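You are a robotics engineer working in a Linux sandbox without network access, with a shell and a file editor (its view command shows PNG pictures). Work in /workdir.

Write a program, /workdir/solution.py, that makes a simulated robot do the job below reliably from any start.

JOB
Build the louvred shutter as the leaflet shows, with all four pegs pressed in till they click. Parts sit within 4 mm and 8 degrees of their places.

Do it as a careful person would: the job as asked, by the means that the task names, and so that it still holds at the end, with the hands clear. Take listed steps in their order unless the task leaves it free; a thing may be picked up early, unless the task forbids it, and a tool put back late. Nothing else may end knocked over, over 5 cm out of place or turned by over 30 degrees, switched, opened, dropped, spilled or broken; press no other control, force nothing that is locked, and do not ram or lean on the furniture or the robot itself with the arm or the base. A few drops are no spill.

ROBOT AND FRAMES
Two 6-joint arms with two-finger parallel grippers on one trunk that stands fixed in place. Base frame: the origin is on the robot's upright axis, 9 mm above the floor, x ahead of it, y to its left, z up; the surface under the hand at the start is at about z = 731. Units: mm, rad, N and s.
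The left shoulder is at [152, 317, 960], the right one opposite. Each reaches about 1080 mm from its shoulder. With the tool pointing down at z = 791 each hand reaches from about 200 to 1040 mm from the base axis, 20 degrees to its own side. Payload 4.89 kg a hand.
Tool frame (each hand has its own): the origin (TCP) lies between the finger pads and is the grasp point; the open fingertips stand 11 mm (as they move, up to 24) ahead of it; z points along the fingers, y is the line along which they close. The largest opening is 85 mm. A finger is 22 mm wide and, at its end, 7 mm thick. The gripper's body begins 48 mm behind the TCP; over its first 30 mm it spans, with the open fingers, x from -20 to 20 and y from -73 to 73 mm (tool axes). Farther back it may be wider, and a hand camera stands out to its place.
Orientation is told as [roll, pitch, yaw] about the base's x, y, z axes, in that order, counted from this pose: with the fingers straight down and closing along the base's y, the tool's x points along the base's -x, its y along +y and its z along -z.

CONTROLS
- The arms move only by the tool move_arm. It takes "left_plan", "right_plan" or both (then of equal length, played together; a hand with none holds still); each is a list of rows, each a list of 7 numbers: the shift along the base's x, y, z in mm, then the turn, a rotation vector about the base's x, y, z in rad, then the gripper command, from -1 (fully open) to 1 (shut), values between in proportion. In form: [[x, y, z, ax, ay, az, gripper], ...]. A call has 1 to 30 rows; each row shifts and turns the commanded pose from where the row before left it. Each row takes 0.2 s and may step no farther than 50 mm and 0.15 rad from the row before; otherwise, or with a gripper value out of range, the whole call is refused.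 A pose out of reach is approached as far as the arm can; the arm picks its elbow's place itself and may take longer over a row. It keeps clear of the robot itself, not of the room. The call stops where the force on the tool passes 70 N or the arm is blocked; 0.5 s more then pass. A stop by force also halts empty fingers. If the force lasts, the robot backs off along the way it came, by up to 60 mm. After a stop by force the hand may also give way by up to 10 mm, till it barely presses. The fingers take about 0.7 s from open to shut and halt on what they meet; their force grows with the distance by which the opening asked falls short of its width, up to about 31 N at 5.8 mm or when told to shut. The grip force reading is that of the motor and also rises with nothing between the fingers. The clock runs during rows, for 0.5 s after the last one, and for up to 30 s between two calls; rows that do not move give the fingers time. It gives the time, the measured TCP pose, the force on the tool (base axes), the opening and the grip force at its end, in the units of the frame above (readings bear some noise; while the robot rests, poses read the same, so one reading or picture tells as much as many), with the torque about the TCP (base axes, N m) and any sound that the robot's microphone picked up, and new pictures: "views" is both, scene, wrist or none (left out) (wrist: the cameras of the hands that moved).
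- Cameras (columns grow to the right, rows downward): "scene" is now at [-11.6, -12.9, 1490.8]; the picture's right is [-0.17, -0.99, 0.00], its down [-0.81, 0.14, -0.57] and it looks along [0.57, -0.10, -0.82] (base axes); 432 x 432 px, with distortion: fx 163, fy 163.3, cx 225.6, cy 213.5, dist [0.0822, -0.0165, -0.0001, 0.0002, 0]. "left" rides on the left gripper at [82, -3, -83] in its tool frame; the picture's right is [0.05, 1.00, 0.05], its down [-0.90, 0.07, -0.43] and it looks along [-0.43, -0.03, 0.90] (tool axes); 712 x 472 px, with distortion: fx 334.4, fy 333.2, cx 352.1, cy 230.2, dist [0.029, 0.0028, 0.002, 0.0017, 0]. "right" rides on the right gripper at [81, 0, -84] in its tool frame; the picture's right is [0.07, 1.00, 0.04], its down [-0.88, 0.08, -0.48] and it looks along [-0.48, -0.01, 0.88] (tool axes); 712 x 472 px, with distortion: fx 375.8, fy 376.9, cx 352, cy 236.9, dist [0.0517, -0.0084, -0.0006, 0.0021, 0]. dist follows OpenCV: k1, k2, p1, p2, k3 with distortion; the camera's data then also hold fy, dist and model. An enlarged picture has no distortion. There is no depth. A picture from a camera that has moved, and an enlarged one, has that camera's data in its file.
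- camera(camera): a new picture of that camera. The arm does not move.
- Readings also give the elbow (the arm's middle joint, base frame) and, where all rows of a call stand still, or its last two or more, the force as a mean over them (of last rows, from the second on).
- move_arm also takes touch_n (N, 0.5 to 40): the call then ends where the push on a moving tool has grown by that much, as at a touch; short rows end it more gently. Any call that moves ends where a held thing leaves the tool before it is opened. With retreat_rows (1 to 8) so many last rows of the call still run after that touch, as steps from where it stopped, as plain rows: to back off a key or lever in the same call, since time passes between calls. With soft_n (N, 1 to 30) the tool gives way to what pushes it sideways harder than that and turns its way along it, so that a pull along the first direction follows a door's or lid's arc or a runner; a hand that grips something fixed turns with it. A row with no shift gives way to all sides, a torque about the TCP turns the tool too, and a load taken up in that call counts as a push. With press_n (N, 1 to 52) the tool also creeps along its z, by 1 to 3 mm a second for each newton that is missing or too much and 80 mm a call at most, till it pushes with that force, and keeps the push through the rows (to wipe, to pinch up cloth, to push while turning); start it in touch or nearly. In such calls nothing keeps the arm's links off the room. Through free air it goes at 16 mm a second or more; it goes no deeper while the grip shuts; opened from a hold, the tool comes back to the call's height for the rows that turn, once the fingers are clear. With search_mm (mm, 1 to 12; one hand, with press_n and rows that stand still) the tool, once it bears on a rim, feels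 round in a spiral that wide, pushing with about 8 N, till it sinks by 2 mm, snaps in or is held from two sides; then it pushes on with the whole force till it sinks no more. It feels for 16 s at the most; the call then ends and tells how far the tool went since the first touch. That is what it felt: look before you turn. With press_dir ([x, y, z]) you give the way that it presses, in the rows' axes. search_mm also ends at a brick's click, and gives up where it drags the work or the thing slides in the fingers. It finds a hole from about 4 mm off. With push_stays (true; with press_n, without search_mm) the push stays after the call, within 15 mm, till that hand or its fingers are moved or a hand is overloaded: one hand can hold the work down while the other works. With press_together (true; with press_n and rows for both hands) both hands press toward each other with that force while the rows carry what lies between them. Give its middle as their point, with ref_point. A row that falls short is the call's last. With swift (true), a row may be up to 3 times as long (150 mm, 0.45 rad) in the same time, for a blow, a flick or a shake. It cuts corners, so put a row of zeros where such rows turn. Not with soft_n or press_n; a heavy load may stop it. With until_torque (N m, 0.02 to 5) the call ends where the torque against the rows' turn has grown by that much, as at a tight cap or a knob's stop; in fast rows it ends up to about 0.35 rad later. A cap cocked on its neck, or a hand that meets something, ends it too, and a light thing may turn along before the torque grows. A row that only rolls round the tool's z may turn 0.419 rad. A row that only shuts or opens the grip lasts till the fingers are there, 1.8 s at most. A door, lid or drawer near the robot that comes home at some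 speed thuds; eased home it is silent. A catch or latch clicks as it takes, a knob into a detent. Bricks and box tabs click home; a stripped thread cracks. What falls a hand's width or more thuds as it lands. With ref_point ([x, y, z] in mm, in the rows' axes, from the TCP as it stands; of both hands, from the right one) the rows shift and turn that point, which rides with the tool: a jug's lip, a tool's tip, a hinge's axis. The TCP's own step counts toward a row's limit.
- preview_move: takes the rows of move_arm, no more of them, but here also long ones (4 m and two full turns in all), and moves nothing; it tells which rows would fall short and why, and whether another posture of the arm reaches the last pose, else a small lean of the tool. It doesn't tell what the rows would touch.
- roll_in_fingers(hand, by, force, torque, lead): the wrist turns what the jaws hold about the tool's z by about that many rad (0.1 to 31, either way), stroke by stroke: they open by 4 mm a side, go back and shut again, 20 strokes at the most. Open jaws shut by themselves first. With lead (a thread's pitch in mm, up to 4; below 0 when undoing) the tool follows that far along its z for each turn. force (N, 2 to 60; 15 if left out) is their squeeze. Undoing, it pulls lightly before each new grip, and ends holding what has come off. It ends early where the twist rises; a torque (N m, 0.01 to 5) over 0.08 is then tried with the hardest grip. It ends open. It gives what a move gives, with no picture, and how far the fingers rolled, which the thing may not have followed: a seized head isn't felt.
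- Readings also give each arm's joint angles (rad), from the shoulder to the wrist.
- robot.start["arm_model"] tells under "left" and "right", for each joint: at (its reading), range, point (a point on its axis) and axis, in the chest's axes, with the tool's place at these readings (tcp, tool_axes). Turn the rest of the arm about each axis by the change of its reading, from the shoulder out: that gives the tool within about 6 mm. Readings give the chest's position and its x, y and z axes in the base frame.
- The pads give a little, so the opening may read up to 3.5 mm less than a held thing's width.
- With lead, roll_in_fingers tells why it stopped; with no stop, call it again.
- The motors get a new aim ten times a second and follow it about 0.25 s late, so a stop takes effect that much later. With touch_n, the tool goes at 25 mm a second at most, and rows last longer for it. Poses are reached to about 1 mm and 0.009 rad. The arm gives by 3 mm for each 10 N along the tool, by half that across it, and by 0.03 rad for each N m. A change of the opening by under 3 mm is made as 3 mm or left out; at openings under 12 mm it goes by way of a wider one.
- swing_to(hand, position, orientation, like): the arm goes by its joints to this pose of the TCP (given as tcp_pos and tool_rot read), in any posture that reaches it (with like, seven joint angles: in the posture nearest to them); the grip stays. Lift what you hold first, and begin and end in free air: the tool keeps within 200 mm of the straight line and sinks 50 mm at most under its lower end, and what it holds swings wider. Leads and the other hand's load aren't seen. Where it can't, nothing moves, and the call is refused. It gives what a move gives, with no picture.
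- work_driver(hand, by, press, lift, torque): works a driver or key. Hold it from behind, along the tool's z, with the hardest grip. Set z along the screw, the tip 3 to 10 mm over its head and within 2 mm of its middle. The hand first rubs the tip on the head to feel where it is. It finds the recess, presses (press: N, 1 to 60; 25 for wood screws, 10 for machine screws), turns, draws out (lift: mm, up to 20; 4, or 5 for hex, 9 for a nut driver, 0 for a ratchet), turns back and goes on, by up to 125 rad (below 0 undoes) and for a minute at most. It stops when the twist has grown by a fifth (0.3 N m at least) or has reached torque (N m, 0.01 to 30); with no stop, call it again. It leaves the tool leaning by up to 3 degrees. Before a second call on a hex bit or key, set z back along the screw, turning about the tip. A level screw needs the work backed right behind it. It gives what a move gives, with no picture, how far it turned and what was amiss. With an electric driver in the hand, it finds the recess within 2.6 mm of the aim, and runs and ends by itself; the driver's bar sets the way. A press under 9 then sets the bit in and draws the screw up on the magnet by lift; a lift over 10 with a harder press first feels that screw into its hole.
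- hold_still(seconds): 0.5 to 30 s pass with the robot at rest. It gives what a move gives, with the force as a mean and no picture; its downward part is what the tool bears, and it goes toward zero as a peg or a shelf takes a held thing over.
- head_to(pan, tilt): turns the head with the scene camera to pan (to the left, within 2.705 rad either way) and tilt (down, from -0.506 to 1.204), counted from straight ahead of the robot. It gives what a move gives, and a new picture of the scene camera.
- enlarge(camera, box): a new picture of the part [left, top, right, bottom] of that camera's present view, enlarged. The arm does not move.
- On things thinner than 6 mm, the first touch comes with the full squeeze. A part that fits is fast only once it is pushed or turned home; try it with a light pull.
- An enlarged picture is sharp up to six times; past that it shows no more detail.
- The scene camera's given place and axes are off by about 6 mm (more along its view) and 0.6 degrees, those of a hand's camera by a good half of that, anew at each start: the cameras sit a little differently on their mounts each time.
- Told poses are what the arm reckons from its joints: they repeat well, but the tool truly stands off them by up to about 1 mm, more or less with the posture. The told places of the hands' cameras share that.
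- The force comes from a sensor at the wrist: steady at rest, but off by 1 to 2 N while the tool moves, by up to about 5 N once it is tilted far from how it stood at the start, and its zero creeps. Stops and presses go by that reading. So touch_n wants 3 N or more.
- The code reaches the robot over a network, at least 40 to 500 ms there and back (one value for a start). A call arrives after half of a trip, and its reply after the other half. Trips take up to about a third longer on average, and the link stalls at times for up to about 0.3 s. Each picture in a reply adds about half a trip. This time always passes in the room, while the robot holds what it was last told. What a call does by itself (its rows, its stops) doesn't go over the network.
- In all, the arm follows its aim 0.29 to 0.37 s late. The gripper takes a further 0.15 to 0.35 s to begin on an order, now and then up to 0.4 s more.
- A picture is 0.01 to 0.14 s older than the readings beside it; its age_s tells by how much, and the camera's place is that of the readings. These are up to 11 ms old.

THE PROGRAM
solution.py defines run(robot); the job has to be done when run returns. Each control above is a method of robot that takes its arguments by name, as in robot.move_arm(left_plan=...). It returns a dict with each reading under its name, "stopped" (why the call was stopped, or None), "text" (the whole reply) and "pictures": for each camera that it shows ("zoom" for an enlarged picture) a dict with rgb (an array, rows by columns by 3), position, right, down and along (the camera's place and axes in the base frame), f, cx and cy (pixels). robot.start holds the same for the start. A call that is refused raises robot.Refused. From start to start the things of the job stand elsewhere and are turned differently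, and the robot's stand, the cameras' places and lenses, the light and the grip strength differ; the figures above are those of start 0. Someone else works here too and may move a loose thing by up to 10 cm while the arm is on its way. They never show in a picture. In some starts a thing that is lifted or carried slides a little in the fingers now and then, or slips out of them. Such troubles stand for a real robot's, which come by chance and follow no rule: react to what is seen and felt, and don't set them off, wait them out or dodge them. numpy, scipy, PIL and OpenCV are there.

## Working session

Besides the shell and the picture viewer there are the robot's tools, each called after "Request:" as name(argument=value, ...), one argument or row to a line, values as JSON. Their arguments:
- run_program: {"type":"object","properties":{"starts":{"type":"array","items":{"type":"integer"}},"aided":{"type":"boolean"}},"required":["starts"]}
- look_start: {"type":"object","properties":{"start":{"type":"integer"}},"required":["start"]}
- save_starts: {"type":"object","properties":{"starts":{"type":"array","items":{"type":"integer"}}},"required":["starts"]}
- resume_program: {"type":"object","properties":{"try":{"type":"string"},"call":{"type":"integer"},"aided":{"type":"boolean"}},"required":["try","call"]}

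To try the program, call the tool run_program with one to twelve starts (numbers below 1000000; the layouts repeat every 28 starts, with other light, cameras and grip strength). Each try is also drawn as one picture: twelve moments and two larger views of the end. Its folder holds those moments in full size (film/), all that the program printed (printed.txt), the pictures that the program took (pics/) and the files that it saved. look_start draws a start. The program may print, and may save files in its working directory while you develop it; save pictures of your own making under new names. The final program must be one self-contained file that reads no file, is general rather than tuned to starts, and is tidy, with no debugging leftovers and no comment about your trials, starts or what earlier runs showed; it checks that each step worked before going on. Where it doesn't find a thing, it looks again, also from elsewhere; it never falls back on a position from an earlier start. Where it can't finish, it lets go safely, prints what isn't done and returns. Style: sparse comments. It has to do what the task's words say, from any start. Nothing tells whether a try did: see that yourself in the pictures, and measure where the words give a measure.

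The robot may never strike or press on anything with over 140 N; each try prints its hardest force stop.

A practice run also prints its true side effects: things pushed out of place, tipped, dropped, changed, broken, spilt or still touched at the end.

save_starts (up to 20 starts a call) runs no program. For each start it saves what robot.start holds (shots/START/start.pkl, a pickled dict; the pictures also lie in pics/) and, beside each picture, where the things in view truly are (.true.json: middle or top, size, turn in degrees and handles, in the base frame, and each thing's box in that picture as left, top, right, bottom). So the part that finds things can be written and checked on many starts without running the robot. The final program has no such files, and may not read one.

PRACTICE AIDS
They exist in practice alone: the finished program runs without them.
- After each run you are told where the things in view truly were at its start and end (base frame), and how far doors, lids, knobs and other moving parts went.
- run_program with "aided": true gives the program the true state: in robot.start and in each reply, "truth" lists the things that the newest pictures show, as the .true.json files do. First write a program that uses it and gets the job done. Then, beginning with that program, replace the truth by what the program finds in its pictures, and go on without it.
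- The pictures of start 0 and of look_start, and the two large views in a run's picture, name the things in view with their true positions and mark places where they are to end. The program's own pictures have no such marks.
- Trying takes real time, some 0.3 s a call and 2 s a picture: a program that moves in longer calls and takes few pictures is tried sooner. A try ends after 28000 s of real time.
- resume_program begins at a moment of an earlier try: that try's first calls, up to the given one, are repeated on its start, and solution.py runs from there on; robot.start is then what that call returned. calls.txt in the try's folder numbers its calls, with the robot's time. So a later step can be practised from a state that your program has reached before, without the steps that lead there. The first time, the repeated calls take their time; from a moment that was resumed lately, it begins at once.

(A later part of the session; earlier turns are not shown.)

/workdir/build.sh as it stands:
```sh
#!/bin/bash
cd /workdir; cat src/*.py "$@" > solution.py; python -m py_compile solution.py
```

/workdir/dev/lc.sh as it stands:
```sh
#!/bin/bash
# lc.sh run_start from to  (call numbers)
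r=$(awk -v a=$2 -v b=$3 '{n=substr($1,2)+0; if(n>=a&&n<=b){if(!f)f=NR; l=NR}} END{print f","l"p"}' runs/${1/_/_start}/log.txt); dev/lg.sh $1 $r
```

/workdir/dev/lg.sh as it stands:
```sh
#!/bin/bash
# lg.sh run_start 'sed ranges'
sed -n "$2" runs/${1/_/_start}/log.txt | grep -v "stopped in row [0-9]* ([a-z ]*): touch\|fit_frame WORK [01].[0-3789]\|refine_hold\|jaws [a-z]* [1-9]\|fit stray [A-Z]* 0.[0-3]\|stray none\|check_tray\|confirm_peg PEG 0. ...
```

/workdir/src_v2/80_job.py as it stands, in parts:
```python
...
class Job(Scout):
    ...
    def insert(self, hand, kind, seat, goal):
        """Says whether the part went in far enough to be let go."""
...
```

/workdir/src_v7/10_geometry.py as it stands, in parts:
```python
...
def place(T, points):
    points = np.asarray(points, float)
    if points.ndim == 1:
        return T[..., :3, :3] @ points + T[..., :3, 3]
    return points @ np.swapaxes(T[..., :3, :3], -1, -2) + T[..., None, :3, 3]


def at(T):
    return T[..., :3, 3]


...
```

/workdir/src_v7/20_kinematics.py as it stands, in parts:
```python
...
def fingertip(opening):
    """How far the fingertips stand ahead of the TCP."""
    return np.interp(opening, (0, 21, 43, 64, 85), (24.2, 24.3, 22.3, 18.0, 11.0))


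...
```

View /workdir/v/a.png

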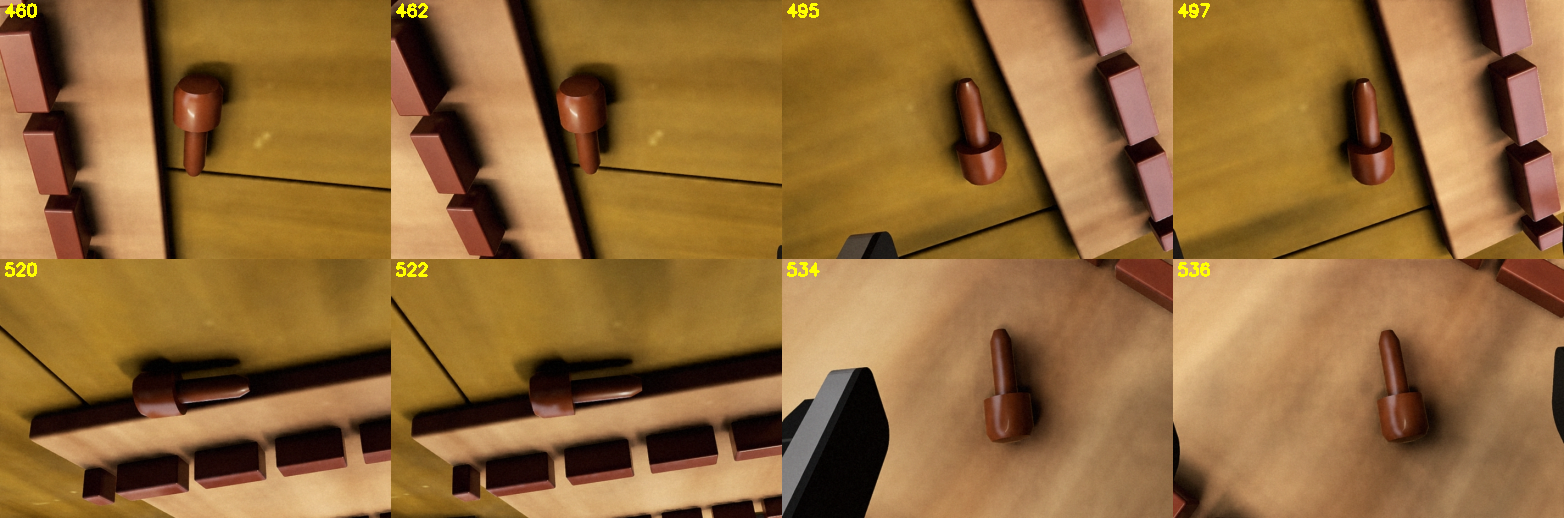

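```bash
cd /workdir && export OMP_NUM_THREADS=1; cat > dev/gstat.py <<'E'
import sys,glob,re,collections,numpy as np
sys.path.insert(0,'.'); import final_v7 as S
st=collections.defaultdict(list)
for r in sorted(sum((glob.glob(f'runs/{a}_*') for a in sys.argv[1:]),[])):
    done=0; cur=None
    for l in open(r+'/log.txt'):
        if 'DONE' in l: done=int(l.split()[-1])
        k=S.SLATS if done<8 else S.STRIPS if done<10 else S.PEGS
        if 'plan_pick' in l and 'grasp' in l: cur=('pick',int(re.search(r'grasp (\d+)',l).group(1)))
        if 'plan_handover' in l and 'SETBACK' not in l: cur=('hand',int(re.findall(r'(\d+)\)',l)[-1]))
        m=re.search(r'jaws \w+ 0 -> ([\d.]+)',l)
        if m and cur:
            g=cur[1]; w=k.widths[g]; ok=-3.5<float(m.group(1))-w<2
            T=k.grasps[g]; tips=S.place(T,[(x,0,S.fingertip(w)) for x in(-11,11)])
            if k is S.PEGS: st[cur[0],w,g,round(k.costs[g],1),tuple(tips[:,[0,2]].round().ravel().astype(int).tolist())].append('.' if ok else f'X{r[5:8]}_{r[14:]}')
            elif not ok: print(r,l[:6],k.name,cur,w,S.at(T).round(),m.group(1))
            cur=None
for k in sorted(st): print(*k,''.join(st[k]))
E
python dev/gstat.py 024 027 029 034
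```

```text
runs/027_start436 [59 14 slat ('pick', 219) 40 [16. 20.  0.] 36.1
runs/034_start2033 [107 2 slat ('pick', 90) 6 [ 0.  1. 24.] 8.0
hand 8 195 0.0 (14, -19, -3, -5) ..
hand 16 0 0.0 (0, 7, 14, 24) .
hand 16 6 0.5 (-7, 7, 14, 15) .
hand 16 12 0.0 (-13, 11, 9, 7) .......
hand 16 14 0.5 (-14, 15, 7, 7) ..
hand 16 20 0.0 (-14, 24, 0, 7) .
pick 8 220 4.8 (-3, -1, -3, -23) X034_2032
pick 8 228 4.8 (-3, -6, -3, -28) .
pick 8 246 0.0 (2, 1, -7, -19) ....
pick 8 250 0.0 (0, 1, -7, -20) .X027_434...
pick 8 254 0.0 (-3, 0, -6, -22) .
pick 8 256 0.5 (-1, 0, -4, -22) .
pick 16 6 0.5 (-7, 7, 14, 15) .
pick 16 8 0.0 (-9, 7, 13, 11) .
pick 16 10 0.0 (-11, 7, 11, 7) .........................................
pick 16 12 0.0 (-13, 11, 9, 7) ..............................
pick 16 16 1.0 (-14, 18, 5, 7) .
pick 16 18 0.5 (-14, 21, 3, 7) .
pick 16 22 0.0 (-7, 17, 3, -3) ..
pick 16 23 0.0 (3, -3, -7, 17) .
pick 16 24 1.3 (-5, 18, 5, -2) ...
pick 16 25 1.3 (5, -2, -5, 18) .
pick 16 26 0.0 (-6, 16, 4, -3) ....
pick 16 28 1.8 (-4, 17, 6, -2) X024_402X024_402
pick 16 30 0.0 (-7, 15, 6, -3) ..
pick 16 31 0.0 (6, -3, -7, 15) ...
pick 16 33 1.8 (8, -2, -5, 16) .
pick 16 34 0.0 (-7, 14, 8, -3) .......
pick 16 35 0.0 (8, -3, -7, 14) ...
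pick 16 38 0.0 (-6, 13, 9, -3) ......................
pick 16 56 0.3 (-4, 11, 15, 1) ..
pick 16 100 6.0 (1, 31, -5, 10) .
pick 16 126 6.0 (1, -7, -5, 14) ...
pick 16 130 7.0 (3, -7, -3, 14) ..X034_2032
pick 16 146 9.5 (8, -5, -3, 14) ....
pick 16 148 6.0 (-5, 10, 6, -9) .
pick 16 160 10.0 (-3, 15, 13, -1) .
pick 16 168 10.0 (-3, 10, 13, -6) ..
pick 16 172 9.0 (-5, 15, 14, 3) ..
pick 38 285 12.8 (-2, 0, -2, 0) X027_436
pick 38 286 12.0 (-6, 0, -6, 0) ...
pick 38 287 12.4 (-4, 0, -4, 0) .
```

```bash
cd /workdir && dev/lc.sh 034_2037 220 256; echo; dev/lc.sh 034_2037 312 348; echo; dev/lc.sh 034_2029 420 440
```

```text
[221] fit check_hold SLAT 0.66 d [-0.2 0.3 0.2] r[-0.1 -0.1 -0.1] true [-0.2 2.1 0. ]
[225] fit check_hold SLAT 0.44 d [ 0.1 0. -0.2] r[0.1 0.2 0. ] true [0. 2. 0.5]
[228] fit measure_hold SLAT 0.63 d [ -1. -13.2 -33.1] r[-20. 3.3 1.2] true [ 0.6 -2.4 5.8]
[234] fit check_hold SLAT 0.00 d [0. 0. 0.] r[-0. 0. 0.] true [-0.1 -1.8 5.3]
[237] fit measure_hold SLAT 0.78 d [ -0.1 -16.5 -22.3] r[-13.8 -0.7 0.2] true [ 0.6 -0.4 0.3]
[237] SETBACK bring the slat did not go in
[241] fit fit_frame WORK 0.41 d [ 0.6 -0.9 0.3] r[ 0. -0. -0.1] 
[242] fit check_hold SLAT 0.62 d [ 0.1 0.4 -0.1] r[ 0.1 -0.1 0.1] true [-0.4 0.1 0.4]
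[245] fit measure_hold SLAT 0.79 d [ 0.2 -14.8 -27.1] r[-16.8 0.2 -0. ] true [-0.5 -0.4 0.1]
[248] fit check_hold SLAT 0.42 d [-0.1 0.1 -0.2] r[ 0.1 -0.4 -0.1] true [ 0.2 -0.9 0.7]
[251] fit measure_hold SLAT 0.71 d [ 0.1 -16.6 -27.7] r[-17.3 -0.6 0.1] true [ 0.1 -0.4 1.3]

[312] fit measure_hold STRIP 0.87 d [-12. 0.4 -6.7] r[13.8 17.4 -1.8] true [ 0.4 -0.1 0.3]
[315] jaws left 0 -> 41.6 at [757.4 284.4 850.5] tilt 36 cam [-0.3 0.8 -0.5]
[318] fit check_hold STRIP 0.64 d [-2.3 1.1 0.7] r[3.2 0.4 0.2] true [ 1.3 -1.5 1.2]
[321] fit measure_hold STRIP 0.78 d [ 10.4 0.4 -11.5] r[ 12.7 -16.6 1.7] true [ 0.6 -0.7 0.5]
[323] fit check_hold STRIP 0.52 d [-0.5 0. 0.1] r[ 1.7 -0.3 0. ] true [ 1.6 -1.4 0.1]
[326] fit measure_hold STRIP 0.74 d [ 12.9 0.2 -12.7] r[ 12.6 -17.6 2.1] true [0.4 0.1 0.1]
[326] fit fit_frame WORK 0.62 d [ 0.4 -0.4 0. ] r[-0. 0. -0.] 
[328] feel left [-0.6 0.3 -3. ] F[-0.5 -0.2 2.2] load [ 3.8 94.4 55.5]
[329] feel left [-1.1 2.5 -1.4] F[-1.3 3.3 -0.9] load [ 1.8 94.6 54. ]
[329] SETBACK bring the strip did not go in
[332] fit fit_frame WORK 0.54 d [ 0.3 -1.1 0.1] r[-0. 0. 0.2] 
[332] fit fit_frame WORK 0.54 d [-4.1 4.2 -0. ] r[-0. 0. 0.3] 
[333] fit check_hold STRIP 0.34 d [ 0.5 -0.1 3.1] r[ 2.5 -1.5 -0.1] true [-0.8 -1. -8.8]
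[336] fit measure_hold STRIP 0.64 d [ 15. -0. -17.6] r[ 9.8 -23.4 2.3] true [-0.8 0.7 0.3]
[338] fit check_hold STRIP 0.80 d [2. 0.3 0.6] r[ 3.9 -0.5 0.2] true [-2.3 0.3 -0.8]
[341] fit measure_hold STRIP 0.76 d [ 12.3 0.2 -13.4] r[ 7.7 -17.7 1.1] true [-0.6 0.2 -0.2]
[341] fit fit_frame WORK 0.64 d [0. 0.8 0.5] r[ 0. 0. -0.2] 

[423] jaws right 0 -> 16.0 at [ 707.5 -363.7 759.2] tilt 45 cam [0.6 0.4 0.7]
[425] fit check_hold PEG 0.95 d [ 0.5 -0.2 0.3] r[0.1 0.5 0. ] true [-0.9 0.2 0.3]
[428] fit check_hold PEG 0.95 d [-1.7 -0.2 -0.7] r[-0.1 -3.3 0. ] true [1.6 1. 0.3]
[429] fit fit_frame WORK 0.48 d [-0.3 3.1 -0.3] r[-0. 0. 0.1] 
[429] SETBACK bring the frame does not show where it was
[432] fit check_hold PEG 0.90 d [-0. 0.1 -0.1] r[-0.4 -0.8 -0. ] true [0.6 0.3 0.6]
[435] fit measure_hold PEG 0.90 d [11.8 -0.2 -5.6] r[ -0.2 -15. -0.1] true [0.3 0.4 0.9]
[437] fit recheck_strip LAID_STRIP 0.97 d [-0.1 -0. -0. ] r[-0. 0. -0.] 
[439] fit check_hold PEG 0.97 d [-1.4 -0. -0. ] r[ 0.1 -1.8 0. ] true [ 1.8 1.2 -0.2]
[440] fit fit_frame WORK 0.56 d [-0.4 -0.1 -0.1] r[ 0. 0. -0.1] 
```

```bash
cd /workdir && ./build.sh dev/debug.py && rm -rf src_v8 && cp -r src src_v8
```

```text
(no output)
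```

Request:
run_program(
  starts=[2038,2040,2041,2042,2043,2044,2045,2046,2047,2048,2049,2050],
  aided=true,
)

```text
start 2038: the program ran to its end; ended at 904 s after 446 calls; force stops 0; side effects: none; picture: runs/035_start2038/film.png
truly, at the start (base frame, mm): white shutter frame middle [788.0, -88.0, 758.0], turned -96.0 degrees; teal slat middle [852.0, 367.0, 765.0], turned 77.0 degrees; teal slat middle [844.0, 332.0, 765.0], turned 78.0 degrees; teal slat middle [837.0, 297.0, 765.0], turned 78.0 degrees; teal slat middle [829.0, 262.0, 765.0], turned 78.0 degrees; teal slat middle [821.0, 226.0, 765.0], turned 78.0 degrees; teal slat middle [814.0, 191.0, 765.0], turned 78.0 degrees; teal slat middle [806.0, 156.0, 765.0], turned 78.0 degrees; teal slat middle [798.0, 121.0, 765.0], turned 78.0 degrees; white cover strip middle [721.0, -299.0, 759.0], turned 168.0 degrees; white cover strip middle [744.0, -390.0, 759.0], turned 170.0 degrees; wooden peg middle [572.0, -315.0, 743.0], turned 131.0 degrees; wooden peg middle [701.0, -437.0, 767.0], turned 19.0 degrees; wooden peg middle [761.0, -439.0, 767.0], turned 117.0 degrees; wooden peg middle [712.0, -470.0, 753.0], turned 60.0 degrees; peg board middle [733.0, -383.0, 753.0], turned -92.0 degrees
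truly, at the end (base frame, mm): white shutter frame middle [788.0, -88.0, 758.0], turned -96.0 degrees; teal slat middle [787.0, -102.0, 758.0], turned 84.0 degrees; teal slat middle [789.0, -72.0, 758.0], turned 84.0 degrees; teal slat middle [793.0, -42.0, 758.0], turned -96.0 degrees; teal slat middle [796.0, -12.0, 758.0], turned 84.0 degrees; teal slat middle [800.0, 17.0, 758.0], turned 84.0 degrees; teal slat middle [777.0, -191.0, 758.0], turned 84.0 degrees; teal slat middle [779.0, -161.0, 758.0], turned 84.0 degrees; teal slat middle [782.0, -132.0, 758.0], turned 84.0 degrees; white cover strip middle [884.0, -98.0, 783.0], turned 83.0 degrees; white cover strip middle [692.0, -77.0, 783.0], turned -96.0 degrees; wooden peg middle [872.0, -198.0, 785.0], turned 165.0 degrees; folded red t-shirt middle [875.0, 667.0, 766.0], turned -99.0 degrees; folded red t-shirt middle [884.0, 657.0, 745.0], turned -102.0 degrees; peg board middle [733.0, -383.0, 753.0], turned -92.0 degrees

start 2040: the program ran to its end; ended at 1080 s after 488 calls; force stops 0; side effects: none; picture: runs/035_start2040/film.png
truly, at the start (base frame, mm): white shutter frame middle [805.0, 39.0, 758.0], turned -79.0 degrees; teal slat middle [721.0, 473.0, 765.0], turned 101.0 degrees; teal slat middle [728.0, 437.0, 765.0], turned 101.0 degrees; teal slat middle [735.0, 402.0, 765.0], turned 101.0 degrees; teal slat middle [741.0, 366.0, 765.0], turned 101.0 degrees; teal slat middle [748.0, 331.0, 765.0], turned 101.0 degrees; teal slat middle [755.0, 296.0, 765.0], turned 101.0 degrees; teal slat middle [761.0, 260.0, 765.0], turned -80.0 degrees; teal slat middle [768.0, 225.0, 765.0], turned -79.0 degrees; white cover strip middle [842.0, -207.0, 759.0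], turned -169.0 degrees; white cover strip middle [863.0, -286.0, 759.0], turned -170.0 degrees; wooden peg middle [963.0, -127.0, 743.0], turned 156.0 degrees; wooden peg middle [837.0, -340.0, 767.0], turned 32.0 degrees; wooden peg middle [1036.0, -207.0, 743.0], turned 85.0 degrees; slat board middle [745.0, 349.0, 747.0], turned -79.0 degrees
truly, at the end (base frame, mm): white shutter frame middle [804.0, 39.0, 758.0], turned -79.0 degrees; teal slat middle [783.0, 143.0, 758.0], turned 101.0 degrees; teal slat middle [789.0, 114.0, 758.0], turned 101.0 degrees; teal slat middle [794.0, 84.0, 758.0], turned 101.0 degrees; teal slat middle [800.0, 55.0, 758.0], turned 101.0 degrees; teal slat middle [807.0, 25.0, 758.0], turned 101.0 degrees; teal slat middle [824.0, -63.0, 758.0], turned 101.0 degrees; teal slat middle [818.0, -34.0, 758.0], turned -79.0 degrees; teal slat middle [813.0, -4.0, 758.0], turned -79.0 degrees; white cover strip middle [898.0, 58.0, 783.0], turned 101.0 degrees; white cover strip middle [709.0, 21.0, 783.0], turned 101.0 degrees; wooden peg middle [878.0, 156.0, 785.0], turned -154.0 degrees; wooden peg middle [690.0, 119.0, 785.0], turned 59.0 degrees; wooden peg middle [917.0, -40.0, 785.0], turned -53.0 degrees; wooden peg middle [729.0, -78.0, 785.0], turned -82.0 degrees; folded red t-shirt middle [621.0, 751.0, 766.0], turned -78.0 degrees

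start 2041: the program ran to its end; ended at 813 s after 437 calls; force stops 0; side effects: none; picture: runs/035_start2041/film.png
truly, at the start (base frame, mm): white shutter frame middle [847.0, -78.0, 761.0], turned -88.0 degrees; teal slat middle [769.0, 400.0, 768.0], turned 107.0 degrees; teal slat middle [779.0, 365.0, 768.0], turned 107.0 degrees; teal slat middle [789.0, 331.0, 768.0], turned 107.0 degrees; teal slat middle [800.0, 296.0, 768.0], turned 107.0 degrees; teal slat middle [810.0, 262.0, 768.0], turned 107.0 degrees; teal slat middle [820.0, 228.0, 768.0], turned 107.0 degrees; teal slat middle [831.0, 193.0, 768.0], turned 107.0 degrees; teal slat middle [841.0, 159.0, 768.0], turned 107.0 degrees; white cover strip middle [828.0, -277.0, 762.0], turned 2.0 degrees; white cover strip middle [821.0, -347.0, 762.0], turned -175.0 degrees; wooden peg middle [750.0, -501.0, 746.0], turned -137.0 degrees; wooden peg middle [821.0, -413.0, 769.0], turned -140.0 degrees; wooden peg middle [881.0, -410.0, 769.0], turned -129.0 degrees; wooden peg middle [869.0, -509.0, 746.0], turned -108.0 degrees; peg board middle [848.0, -357.0, 756.0], turned -87.0 degrees
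truly, at the end (base frame, mm): white shutter frame middle [849.0, -77.0, 761.0], turned -88.0 degrees; teal slat middle [846.0, 28.0, 760.0], turned 92.0 degrees; teal slat middle [848.0, -32.0, 760.0], turned 92.0 degrees; teal slat middle [847.0, -2.0, 760.0], turned 92.0 degrees; teal slat middle [852.0, -182.0, 760.0], turned 92.0 degrees; teal slat middle [848.0, -62.0, 760.0], turned 92.0 degrees; teal slat middle [849.0, -92.0, 760.0], turned 92.0 degrees; teal slat middle [851.0, -152.0, 760.0], turned 92.0 degrees; teal slat middle [850.0, -122.0, 760.0], turned 92.0 degrees; white cover strip middle [752.0, -80.0, 786.0], turned 92.0 degrees; white cover strip middle [945.0, -75.0, 786.0], turned -88.0 degrees; wooden peg middle [942.0, 25.0, 788.0], turned 41.0 degrees; wooden peg middle [756.0, -180.0, 787.0], turned -123.0 degrees; wooden peg middle [750.0, 20.0, 787.0], turned -97.0 degrees; wooden peg middle [948.0, -175.0, 787.0], turned -165.0 degrees; folded red t-shirt middle [761.0, 686.0, 769.0], turned -86.0 degrees

start 2042: the program ran to its end; ended at 1075 s after 526 calls; force stops 0; side effects: none; picture: runs/035_start2042/film.png
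truly, at the start (base frame, mm): white shutter frame middle [848.0, -40.0, 773.0], turned -98.0 degrees; teal slat middle [875.0, 414.0, 780.0], turned 74.0 degrees; teal slat middle [865.0, 379.0, 780.0], turned 74.0 degrees; teal slat middle [855.0, 344.0, 780.0], turned 74.0 degrees; teal slat middle [845.0, 310.0, 780.0], turned 74.0 degrees; teal slat middle [835.0, 275.0, 780.0], turned 74.0 degrees; teal slat middle [825.0, 241.0, 780.0], turned 74.0 degrees; teal slat middle [815.0, 206.0, 780.0], turned 74.0 degrees; teal slat middle [805.0, 171.0, 780.0], turned 74.0 degrees; white cover strip middle [763.0, -274.0, 774.0], turned -169.0 degrees; white cover strip middle [786.0, -362.0, 774.0], turned -174.0 degrees; wooden peg middle [642.0, -137.0, 758.0], turned -124.0 degrees; wooden peg middle [758.0, -411.0, 781.0], turned 155.0 degrees; wooden peg middle [796.0, -428.0, 781.0], turned 25.0 degrees; wooden peg middle [591.0, -392.0, 758.0], turned -70.0 degrees; peg board middle [784.0, -354.0, 768.0], turned -86.0 degrees
truly, at the end (base frame, mm): white shutter frame middle [848.0, -40.0, 773.0], turned -98.0 degrees; teal slat middle [845.0, -54.0, 772.0], turned 82.0 degrees; teal slat middle [841.0, -84.0, 772.0], turned 82.0 degrees; teal slat middle [850.0, -25.0, 772.0], turned 82.0 degrees; teal slat middle [853.0, 6.0, 772.0], turned 82.0 degrees; teal slat middle [859.0, 35.0, 772.0], turned 82.0 degrees; teal slat middle [863.0, 65.0, 772.0], turned -98.0 degrees; teal slat middle [832.0, -143.0, 772.0], turned 82.0 degrees; teal slat middle [836.0, -113.0, 772.0], turned 82.0 degrees; white cover strip middle [752.0, -26.0, 798.0], turned -98.0 degrees; white cover strip middle [943.0, -54.0, 798.0], turned 82.0 degrees; wooden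 peg middle [957.0, 45.0, 799.0], turned 110.0 degrees; wooden peg middle [738.0, -125.0, 799.0], turned 147.0 degrees; wooden peg middle [767.0, 73.0, 799.0], turned -28.0 degrees; wooden peg middle [929.0, -153.0, 800.0], turned -158.0 degrees; folded red t-shirt middle [854.0, 700.0, 781.0], turned -95.0 degrees

start 2043: the program ran to its end; ended at 1164 s after 476 calls; force stops 0; side effects: none; picture: runs/035_start2043/film.png
truly, at the start (base frame, mm): white shutter frame middle [837.0, 62.0, 770.0], turned -83.0 degrees; teal slat middle [673.0, -243.0, 777.0], turned -180.0 degrees; teal slat middle [709.0, -243.0, 777.0], turned -180.0 degrees; teal slat middle [745.0, -242.0, 777.0], turned -180.0 degrees; teal slat middle [781.0, -242.0, 777.0], turned -180.0 degrees; teal slat middle [817.0, -242.0, 777.0], turned -180.0 degrees; teal slat middle [853.0, -242.0, 777.0], turned -180.0 degrees; teal slat middle [889.0, -242.0, 777.0], turned -180.0 degrees; teal slat middle [925.0, -262.0, 777.0], turned -180.0 degrees; white cover strip middle [846.0, 422.0, 771.0], turned 76.0 degrees; white cover strip middle [776.0, 420.0, 771.0], turned 81.0 degrees; wooden peg middle [973.0, -302.0, 755.0], turned -75.0 degrees; wooden peg middle [718.0, 459.0, 779.0], turned 35.0 degrees; wooden peg middle [710.0, 399.0, 779.0], turned -5.0 degrees; wooden peg middle [623.0, -173.0, 755.0], turned -154.0 degrees; slat board middle [799.0, -242.0, 759.0], turned 0.0 degrees
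truly, at the end (base frame, mm): white shutter frame middle [837.0, 63.0, 770.0], turned -83.0 degrees; teal slat middle [840.0, 49.0, 770.0], turned 97.0 degrees; teal slat middle [842.0, 19.0, 770.0], turned 97.0 degrees; teal slat middle [835.0, 78.0, 770.0], turned 97.0 degrees; teal slat middle [851.0, -41.0, 770.0], turned 97.0 degrees; teal slat middle [847.0, -11.0, 770.0], turned 97.0 degrees; teal slat middle [828.0, 138.0, 770.0], turned 97.0 degrees; teal slat middle [831.0, 108.0, 770.0], turned 97.0 degrees; teal slat middle [824.0, 167.0, 770.0], turned 97.0 degrees; white cover strip middle [742.0, 50.0, 795.0], turned 97.0 degrees; white cover strip middle [933.0, 74.0, 795.0], turned -83.0 degrees; wooden peg middle [945.0, -25.0, 797.0], turned -166.0 degrees; wooden peg middle [920.0, 174.0, 797.0], turned 13.0 degrees; folded red t-shirt middle [732.0, 815.0, 778.0], turned -88.0 degrees; folded red t-shirt middle [743.0, 808.0, 757.0], turned -90.0 degrees; peg board middle [768.0, 421.0, 765.0], turned 171.0 degrees

start 2044: the program ran to its end; ended at 845 s after 411 calls; force stops 0; side effects: none; picture: runs/035_start2044/film.png
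truly, at the start (base frame, mm): white shutter frame middle [745.0, -117.0, 764.0], turned -104.0 degrees; teal slat middle [861.0, 320.0, 771.0], turned 83.0 degrees; teal slat middle [856.0, 284.0, 771.0], turned 83.0 degrees; teal slat middle [852.0, 249.0, 771.0], turned 83.0 degrees; teal slat middle [847.0, 213.0, 771.0], turned 83.0 degrees; teal slat middle [843.0, 177.0, 771.0], turned 83.0 degrees; teal slat middle [838.0, 141.0, 771.0], turned 83.0 degrees; teal slat middle [833.0, 106.0, 771.0], turned 83.0 degrees; teal slat middle [829.0, 70.0, 771.0], turned 83.0 degrees; white cover strip middle [719.0, -363.0, 765.0], turned 162.0 degrees; white cover strip middle [726.0, -441.0, 765.0], turned 168.0 degrees; wooden peg middle [882.0, -546.0, 749.0], turned -158.0 degrees; wooden peg middle [664.0, -493.0, 773.0], turned -67.0 degrees; wooden peg middle [720.0, -513.0, 773.0], turned 133.0 degrees; wooden peg middle [537.0, -420.0, 749.0], turned 125.0 degrees; peg board middle [710.0, -451.0, 759.0], turned -109.0 degrees
truly, at the end (base frame, mm): white shutter frame middle [745.0, -118.0, 764.0], turned -104.0 degrees; teal slat middle [742.0, -132.0, 764.0], turned 76.0 degrees; teal slat middle [770.0, -15.0, 764.0], turned 76.0 degrees; teal slat middle [763.0, -44.0, 764.0], turned 76.0 degrees; teal slat middle [757.0, -73.0, 764.0], turned 76.0 degrees; teal slat middle [748.0, -102.0, 764.0], turned 76.0 degrees; teal slat middle [719.0, -219.0, 764.0], turned 76.0 degrees; teal slat middle [727.0, -190.0, 764.0], turned 76.0 degrees; teal slat middle [734.0, -161.0, 764.0], turned 76.0 degrees; white cover strip middle [838.0, -141.0, 789.0], turned 76.0 degrees; white cover strip middle [651.0, -94.0, 789.0], turned -104.0 degrees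; wooden peg middle [813.0, -238.0, 791.0], turned -68.0 degrees; wooden peg middle [676.0, 3.0, 791.0], turned 24.0 degrees; wooden peg middle [862.0, -44.0, 791.0], turned 94.0 degrees; folded red t-shirt middle [879.0, 600.0, 772.0], turned -100.0 degrees; folded red t-shirt middle [888.0, 590.0, 751.0], turned -103.0 degrees
solution.py:2125: RuntimeWarning: invalid value encountered in arccos
  def _tilt(T): return f'tilt {np.degrees(np.arccos(-T[2,2])):.0f} cam {T[:3,0]}'

start 2045: the program ran to its end; ended at 955 s after 452 calls; force stops 0; side effects: none; picture: runs/035_start2045/film.png
truly, at the start (base frame, mm): white shutter frame middle [887.0, 226.0, 766.0], turned -79.0 degrees; teal slat middle [715.0, 670.0, 773.0], turned 121.0 degrees; teal slat middle [734.0, 639.0, 773.0], turned 121.0 degrees; teal slat middle [752.0, 609.0, 773.0], turned 121.0 degrees; teal slat middle [771.0, 578.0, 773.0], turned 121.0 degrees; teal slat middle [789.0, 547.0, 773.0], turned 121.0 degrees; teal slat middle [808.0, 516.0, 773.0], turned 121.0 degrees; teal slat middle [826.0, 485.0, 773.0], turned 121.0 degrees; teal slat middle [844.0, 454.0, 773.0], turned 121.0 degrees; white cover strip middle [910.0, -16.0, 767.0], turned -168.0 degrees; white cover strip middle [914.0, -89.0, 767.0], turned -175.0 degrees; wooden peg middle [968.0, -214.0, 751.0], turned -99.0 degrees; wooden peg middle [901.0, -178.0, 774.0], turned -23.0 degrees; wooden peg middle [963.0, -148.0, 774.0], turned -58.0 degrees; wooden peg middle [740.0, -11.0, 751.0], turned -119.0 degrees; slat board middle [780.0, 562.0, 755.0], turned -59.0 degrees
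truly, at the end (base frame, mm): white shutter frame middle [887.0, 225.0, 766.0], turned -79.0 degrees; teal slat middle [866.0, 329.0, 765.0], turned 101.0 degrees; teal slat middle [872.0, 300.0, 765.0], turned 101.0 degrees; teal slat middle [878.0, 270.0, 765.0], turned 101.0 degrees; teal slat middle [884.0, 241.0, 765.0], turned 101.0 degrees; teal slat middle [895.0, 182.0, 765.0], turned 101.0 degrees; teal slat middle [890.0, 212.0, 765.0], turned 101.0 degrees; teal slat middle [907.0, 123.0, 765.0], turned 101.0 degrees; teal slat middle [901.0, 153.0, 765.0], turned 101.0 degrees; white cover strip middle [792.0, 206.0, 791.0], turned 101.0 degrees; white cover strip middle [981.0, 245.0, 791.0], turned 101.0 degrees; wooden peg middle [1000.0, 146.0, 793.0], turned -105.0 degrees; wooden peg middle [812.0, 109.0, 792.0], turned -13.0 degrees; wooden peg middle [773.0, 305.0, 792.0], turned -32.0 degrees; wooden peg middle [961.0, 342.0, 793.0], turned -171.0 degrees; folded red t-shirt middle [659.0, 940.0, 774.0], turned -76.0 degrees
truly, parts that move: brown gift mailer right wall top turns from 90 (shut) to 0 (open) degrees: 0 at the start, 0 to 0 on the way, 0 at the end

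start 2046: the program ran to its end; ended at 971 s after 447 calls; force stops 0; side effects: none; picture: runs/035_start2046/film.png
truly, at the start (base frame, mm): white shutter frame middle [844.0, -66.0, 759.0], turned -99.0 degrees; teal slat middle [694.0, -328.0, 766.0], turned 166.0 degrees; teal slat middle [729.0, -337.0, 766.0], turned 166.0 degrees; teal slat middle [764.0, -346.0, 766.0], turned 166.0 degrees; teal slat middle [799.0, -355.0, 766.0], turned 166.0 degrees; teal slat middle [834.0, -364.0, 766.0], turned 166.0 degrees; teal slat middle [868.0, -373.0, 766.0], turned 166.0 degrees; teal slat middle [903.0, -382.0, 766.0], turned 166.0 degrees; teal slat middle [938.0, -391.0, 766.0], turned 166.0 degrees; white cover strip middle [1001.0, 226.0, 760.0], turned 72.0 degrees; white cover strip middle [930.0, 269.0, 760.0], turned 74.0 degrees; wooden peg middle [837.0, 319.0, 754.0], turned 153.0 degrees; wooden peg middle [878.0, 316.0, 768.0], turned 144.0 degrees; wooden peg middle [861.0, 259.0, 768.0], turned 30.0 degrees; wooden peg middle [765.0, -447.0, 754.0], turned -142.0 degrees; slat board middle [816.0, -360.0, 748.0], turned -14.0 degrees
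truly, at the end (base frame, mm): white shutter frame middle [844.0, -65.0, 759.0], turned -99.0 degrees; teal slat middle [842.0, -79.0, 759.0], turned -99.0 degrees; teal slat middle [856.0, 10.0, 759.0], turned -99.0 degrees; teal slat middle [846.0, -49.0, 759.0], turned -99.0 degrees; teal slat middle [837.0, -109.0, 759.0], turned -99.0 degrees; teal slat middle [829.0, -168.0, 759.0], turned 81.0 degrees; teal slat middle [832.0, -138.0, 759.0], turned 81.0 degrees; teal slat middle [850.0, -20.0, 759.0], turned 81.0 degrees; teal slat middle [859.0, 40.0, 759.0], turned 81.0 degrees; white cover strip middle [939.0, -79.0, 784.0], turned 82.0 degrees; white cover strip middle [748.0, -50.0, 784.0], turned -99.0 degrees; wooden peg middle [764.0, 48.0, 786.0], turned 61.0 degrees; wooden peg middle [954.0, 20.0, 786.0], turned 135.0 degrees; wooden peg middle [734.0, -149.0, 786.0], turned 6.0 degrees; wooden peg middle [924.0, -178.0, 786.0], turned -160.0 degrees; folded red t-shirt middle [911.0, 701.0, 768.0], turned -95.0 degrees

start 2047: the program ran to its end; ended at 1923 s after 763 calls; force stops 0; side effects: none; picture: runs/035_start2047/film.png
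truly, at the start (base frame, mm): white shutter frame middle [734.0, 147.0, 765.0], turned -79.0 degrees; teal slat middle [686.0, -151.0, 772.0], turned -176.0 degrees; teal slat middle [721.0, -149.0, 772.0], turned -176.0 degrees; teal slat middle [757.0, -146.0, 772.0], turned -176.0 degrees; teal slat middle [793.0, -144.0, 772.0], turned -176.0 degrees; teal slat middle [829.0, -142.0, 772.0], turned -176.0 degrees; teal slat middle [865.0, -140.0, 772.0], turned -176.0 degrees; teal slat middle [901.0, -137.0, 772.0], turned -176.0 degrees; teal slat middle [937.0, -135.0, 772.0], turned -176.0 degrees; white cover strip middle [777.0, 487.0, 766.0], turned 84.0 degrees; white cover strip middle [706.0, 478.0, 766.0], turned 81.0 degrees; wooden peg middle [646.0, 471.0, 774.0], turned -82.0 degrees; peg board middle [704.0, 495.0, 760.0], turned 174.0 degrees
truly, at the end (base frame, mm): white shutter frame middle [734.0, 147.0, 765.0], turned -79.0 degrees; teal slat middle [725.0, 192.0, 765.0], turned 101.0 degrees; teal slat middle [737.0, 133.0, 765.0], turned -79.0 degrees; teal slat middle [743.0, 104.0, 765.0], turned 101.0 degrees; teal slat middle [748.0, 74.0, 765.0], turned 101.0 degrees; teal slat middle [755.0, 45.0, 765.0], turned 101.0 degrees; teal slat middle [731.0, 163.0, 765.0], turned 101.0 degrees; teal slat middle [720.0, 222.0, 765.0], turned 101.0 degrees; teal slat middle [713.0, 251.0, 765.0], turned 101.0 degrees; white cover strip middle [829.0, 166.0, 790.0], turned -79.0 degrees; white cover strip middle [640.0, 129.0, 790.0], turned 101.0 degrees; wooden peg middle [659.0, 31.0, 792.0], turned -94.0 degrees; wooden peg middle [809.0, 264.0, 792.0], turned 94.0 degrees; wooden peg middle [621.0, 227.0, 792.0], turned -176.0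 degrees; wooden peg middle [848.0, 68.0, 792.0], turned -167.0 degrees; folded red t-shirt middle [605.0, 893.0, 774.0], turned -80.0 degrees
truly, parts that move: brown gift mailer front wall turns from 90 (shut) to 0 (open) degrees: 0 at the start, 0 to 0 on the way, 0 at the end; brown gift mailer left inner wall turns from 90 (shut) to 0 (open) degrees: 0 at the start, 0 to 0 on the way, 0 at the end; brown gift mailer left outer wall turns from 90 (shut) to 0 (open) degrees: -0 at the start, -0 to -0 on the way, -0 at the end

start 2048: the program ran to its end; ended at 776 s after 430 calls; force stops 0; side effects: none; picture: runs/035_start2048/film.png
truly, at the start (base frame, mm): white shutter frame middle [764.0, -314.0, 768.0], turned -109.0 degrees; teal slat middle [863.0, 145.0, 775.0], turned 72.0 degrees; teal slat middle [852.0, 111.0, 775.0], turned 72.0 degrees; teal slat middle [841.0, 77.0, 775.0], turned 72.0 degrees; teal slat middle [830.0, 42.0, 775.0], turned 72.0 degrees; teal slat middle [819.0, 8.0, 775.0], turned 72.0 degrees; teal slat middle [808.0, -26.0, 775.0], turned 72.0 degrees; teal slat middle [797.0, -61.0, 775.0], turned 72.0 degrees; teal slat middle [787.0, -95.0, 775.0], turned 72.0 degrees; white cover strip middle [700.0, -524.0, 769.0], turned -26.0 degrees; white cover strip middle [652.0, -589.0, 769.0], turned 162.0 degrees; wooden peg middle [566.0, -370.0, 753.0], turned 154.0 degrees; wooden peg middle [609.0, -646.0, 776.0], turned 59.0 degrees; wooden peg middle [670.0, -653.0, 776.0], turned 80.0 degrees; wooden peg middle [560.0, -420.0, 753.0], turned -108.0 degrees; peg board middle [667.0, -591.0, 763.0], turned -116.0 degrees
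truly, at the end (base frame, mm): white shutter frame middle [764.0, -313.0, 768.0], turned -109.0 degrees; teal slat middle [730.0, -412.0, 767.0], turned 71.0 degrees; teal slat middle [799.0, -213.0, 767.0], turned 71.0 degrees; teal slat middle [760.0, -327.0, 767.0], turned 71.0 degrees; teal slat middle [769.0, -298.0, 767.0], turned -109.0 degrees; teal slat middle [789.0, -242.0, 767.0], turned 71.0 degrees; teal slat middle [750.0, -355.0, 767.0], turned -109.0 degrees; teal slat middle [779.0, -270.0, 767.0], turned -109.0 degrees; teal slat middle [740.0, -383.0, 767.0], turned -109.0 degrees; white cover strip middle [673.0, -281.0, 793.0], turned 71.0 degrees; white cover strip middle [855.0, -345.0, 793.0], turned 71.0 degrees; wooden peg middle [822.0, -439.0, 795.0], turned -9.0 degrees; folded red t-shirt middle [893.0, 443.0, 776.0], turned -103.0 degrees; folded red t-shirt middle [902.0, 433.0, 755.0], turned -106.0 degrees; peg board middle [667.0, -591.0, 763.0], turned -116.0 degrees

start 2049: the program ran to its end; ended at 858 s after 425 calls; force stops 0; side effects: none; picture: runs/035_start2049/film.png
truly, at the start (base frame, mm): white shutter frame middle [795.0, -71.0, 765.0], turned -86.0 degrees; teal slat middle [781.0, 405.0, 772.0], turned 81.0 degrees; teal slat middle [775.0, 370.0, 772.0], turned 81.0 degrees; teal slat middle [769.0, 334.0, 772.0], turned 81.0 degrees; teal slat middle [763.0, 298.0, 772.0], turned 81.0 degrees; teal slat middle [758.0, 263.0, 772.0], turned 81.0 degrees; teal slat middle [752.0, 227.0, 772.0], turned 81.0 degrees; teal slat middle [746.0, 192.0, 772.0], turned 81.0 degrees; teal slat middle [740.0, 156.0, 772.0], turned 81.0 degrees; white cover strip middle [709.0, -272.0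, 766.0], turned 166.0 degrees; white cover strip middle [750.0, -363.0, 766.0], turned 179.0 degrees; wooden peg middle [631.0, -438.0, 760.0], turned -56.0 degrees; wooden peg middle [732.0, -410.0, 774.0], turned -72.0 degrees; wooden peg middle [792.0, -407.0, 774.0], turned 126.0 degrees; wooden peg middle [800.0, -481.0, 750.0], turned 121.0 degrees; peg board middle [759.0, -354.0, 760.0], turned -87.0 degrees
truly, at the end (base frame, mm): white shutter frame middle [795.0, -70.0, 765.0], turned -86.0 degrees; teal slat middle [796.0, -85.0, 765.0], turned 94.0 degrees; teal slat middle [794.0, -55.0, 765.0], turned 94.0 degrees; teal slat middle [789.0, 5.0, 765.0], turned 94.0 degrees; teal slat middle [787.0, 35.0, 765.0], turned 94.0 degrees; teal slat middle [792.0, -25.0, 765.0], turned 94.0 degrees; teal slat middle [802.0, -174.0, 765.0], turned 94.0 degrees; teal slat middle [800.0, -144.0, 765.0], turned 94.0 degrees; teal slat middle [798.0, -114.0, 765.0], turned 94.0 degrees; white cover strip middle [699.0, -78.0, 790.0], turned 94.0 degrees; white cover strip middle [891.0, -63.0, 790.0], turned -86.0 degrees; wooden peg middle [898.0, -163.0, 792.0], turned -170.0 degrees; wooden peg middle [707.0, -177.0, 792.0], turned 101.0 degrees; wooden peg middle [884.0, 37.0, 792.0], turned -147.0 degrees; folded red t-shirt middle [740.0, 688.0, 774.0], turned -89.0 degrees; folded red t-shirt middle [751.0, 681.0, 752.0], turned -92.0 degrees

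start 2050: the program ran to its end; ended at 1256 s after 582 calls; force stops 0; side effects: none; picture: runs/035_start2050/film.png
truly, at the start (base frame, mm): white shutter frame middle [807.0, -14.0, 772.0], turned -72.0 degrees; teal slat middle [725.0, 445.0, 779.0], turned 109.0 degrees; teal slat middle [736.0, 411.0, 779.0], turned 109.0 degrees; teal slat middle [748.0, 377.0, 779.0], turned 109.0 degrees; teal slat middle [760.0, 343.0, 779.0], turned 109.0 degrees; teal slat middle [771.0, 309.0, 779.0], turned 109.0 degrees; teal slat middle [783.0, 275.0, 779.0], turned 109.0 degrees; teal slat middle [795.0, 241.0, 779.0], turned 109.0 degrees; teal slat middle [806.0, 207.0, 779.0], turned 109.0 degrees; white cover strip middle [851.0, -261.0, 773.0], turned -157.0 degrees; white cover strip middle [864.0, -324.0, 773.0], turned -159.0 degrees; wooden peg middle [761.0, -429.0, 760.0], turned -165.0 degrees; wooden peg middle [878.0, -392.0, 780.0], turned 115.0 degrees; wooden peg middle [941.0, -393.0, 779.0], turned 1.0 degrees; wooden peg middle [999.0, -27.0, 757.0], turned -139.0 degrees; slat board middle [765.0, 326.0, 761.0], turned -71.0 degrees
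truly, at the end (base frame, mm): white shutter frame middle [807.0, -14.0, 772.0], turned -72.0 degrees; teal slat middle [784.0, 58.0, 771.0], turned 108.0 degrees; teal slat middle [774.0, 87.0, 771.0], turned 108.0 degrees; teal slat middle [839.0, -113.0, 771.0], turned 108.0 degrees; teal slat middle [830.0, -85.0, 771.0], turned 108.0 degrees; teal slat middle [793.0, 29.0, 771.0], turned 108.0 degrees; teal slat middle [802.0, 1.0, 771.0], turned 108.0 degrees; teal slat middle [821.0, -56.0, 771.0], turned 108.0 degrees; teal slat middle [811.0, -28.0, 771.0], turned 108.0 degrees; white cover strip middle [899.0, 15.0, 797.0], turned -72.0 degrees; white cover strip middle [715.0, -43.0, 797.0], turned -72.0 degrees; wooden peg middle [929.0, -80.0, 798.0], turned -161.0 degrees; wooden peg middle [685.0, 52.0, 798.0], turned 34.0 degrees; folded red t-shirt middle [664.0, 720.0, 780.0], turned -79.0 degrees; folded red t-shirt middle [676.0, 714.0, 759.0], turned -81.0 degrees; pink wrapped soap middle [889.0, 646.0, 759.0], turned -69.0 degrees
```

```bash
cd /workdir && ls && cat build.sh && cat dev/sb.sh && bash dev/sb.sh 035 2>&1 | cut -c1-200 | head -120
```

```text
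__pycache__
build.sh
dev
dump.py
final_v7.py
pics
runs
sheet.py
shots
solution.py
src
src_v1
src_v2
src_v3
src_v4
src_v5
src_v6
src_v7
src_v8
start0
v
#!/bin/bash
cd /workdir; cat src/*.py "$@" > solution.py; python -m py_compile solution.py
#!/bin/bash
# sb.sh RUN : setbacks per start
for r in runs/$1_*; do echo -n "== ${r#runs/$1_start} snaps $(grep -c "heard: snap" $r/log.txt) done $(grep -c DONE $r/log.txt) $(head -3 $r/printed.txt | tr '\n' ' '): "; grep "SETBACK\|unseen\|NOT FOUND\|haul\|drag\|push_on\|Traceback" $r/log.txt | sed 's/ [0-9]*s r[0-9]*\]/]/; s/SETBACK [a-z_]* //; s/a part slipped from the fingers/slip/; s/the frame does not show where it was/frame?/; s/  */ /g' | cut -c1-70 | tr '\n' ';'; echo; done
== 2038 snaps 4 done 14 : [98] slip;
== 2040 snaps 4 done 14 : [238] the fingers met something;[266] the fingers met something;
== 2041 snaps 4 done 14 : [179] slip;
== 2042 snaps 4 done 14 : [51] slip;[164] slip;[295] the fingers met something;[433] frame?;
== 2043 snaps 4 done 14 : [245] slip;
== 2044 snaps 4 done 14 solution.py:2125: RuntimeWarning: invalid value encountered in arccos   def _tilt(T): return f'tilt {np.degrees(np.arccos(-T[2,2])):.0f} cam {T[:3,0]}' : 
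== 2045 snaps 4 done 14 : [213] the slat does not sit in its place;
== 2046 snaps 4 done 14 : 
== 2047 snaps 4 done 14 : [547] the grip missed;
== 2048 snaps 4 done 14 : 
== 2049 snaps 4 done 14 : 
== 2050 snaps 4 done 14 : [95] slip;[214] haul RACK [-39.6 5.4 0. ] -> [-38.9 5.1 0. ];[214] no slat can be gripped;[246] haul RACK [-39.6 5.4 0. ] -> [-78.1 10.3 0. ];[246] no slat can be gripped;[58
```

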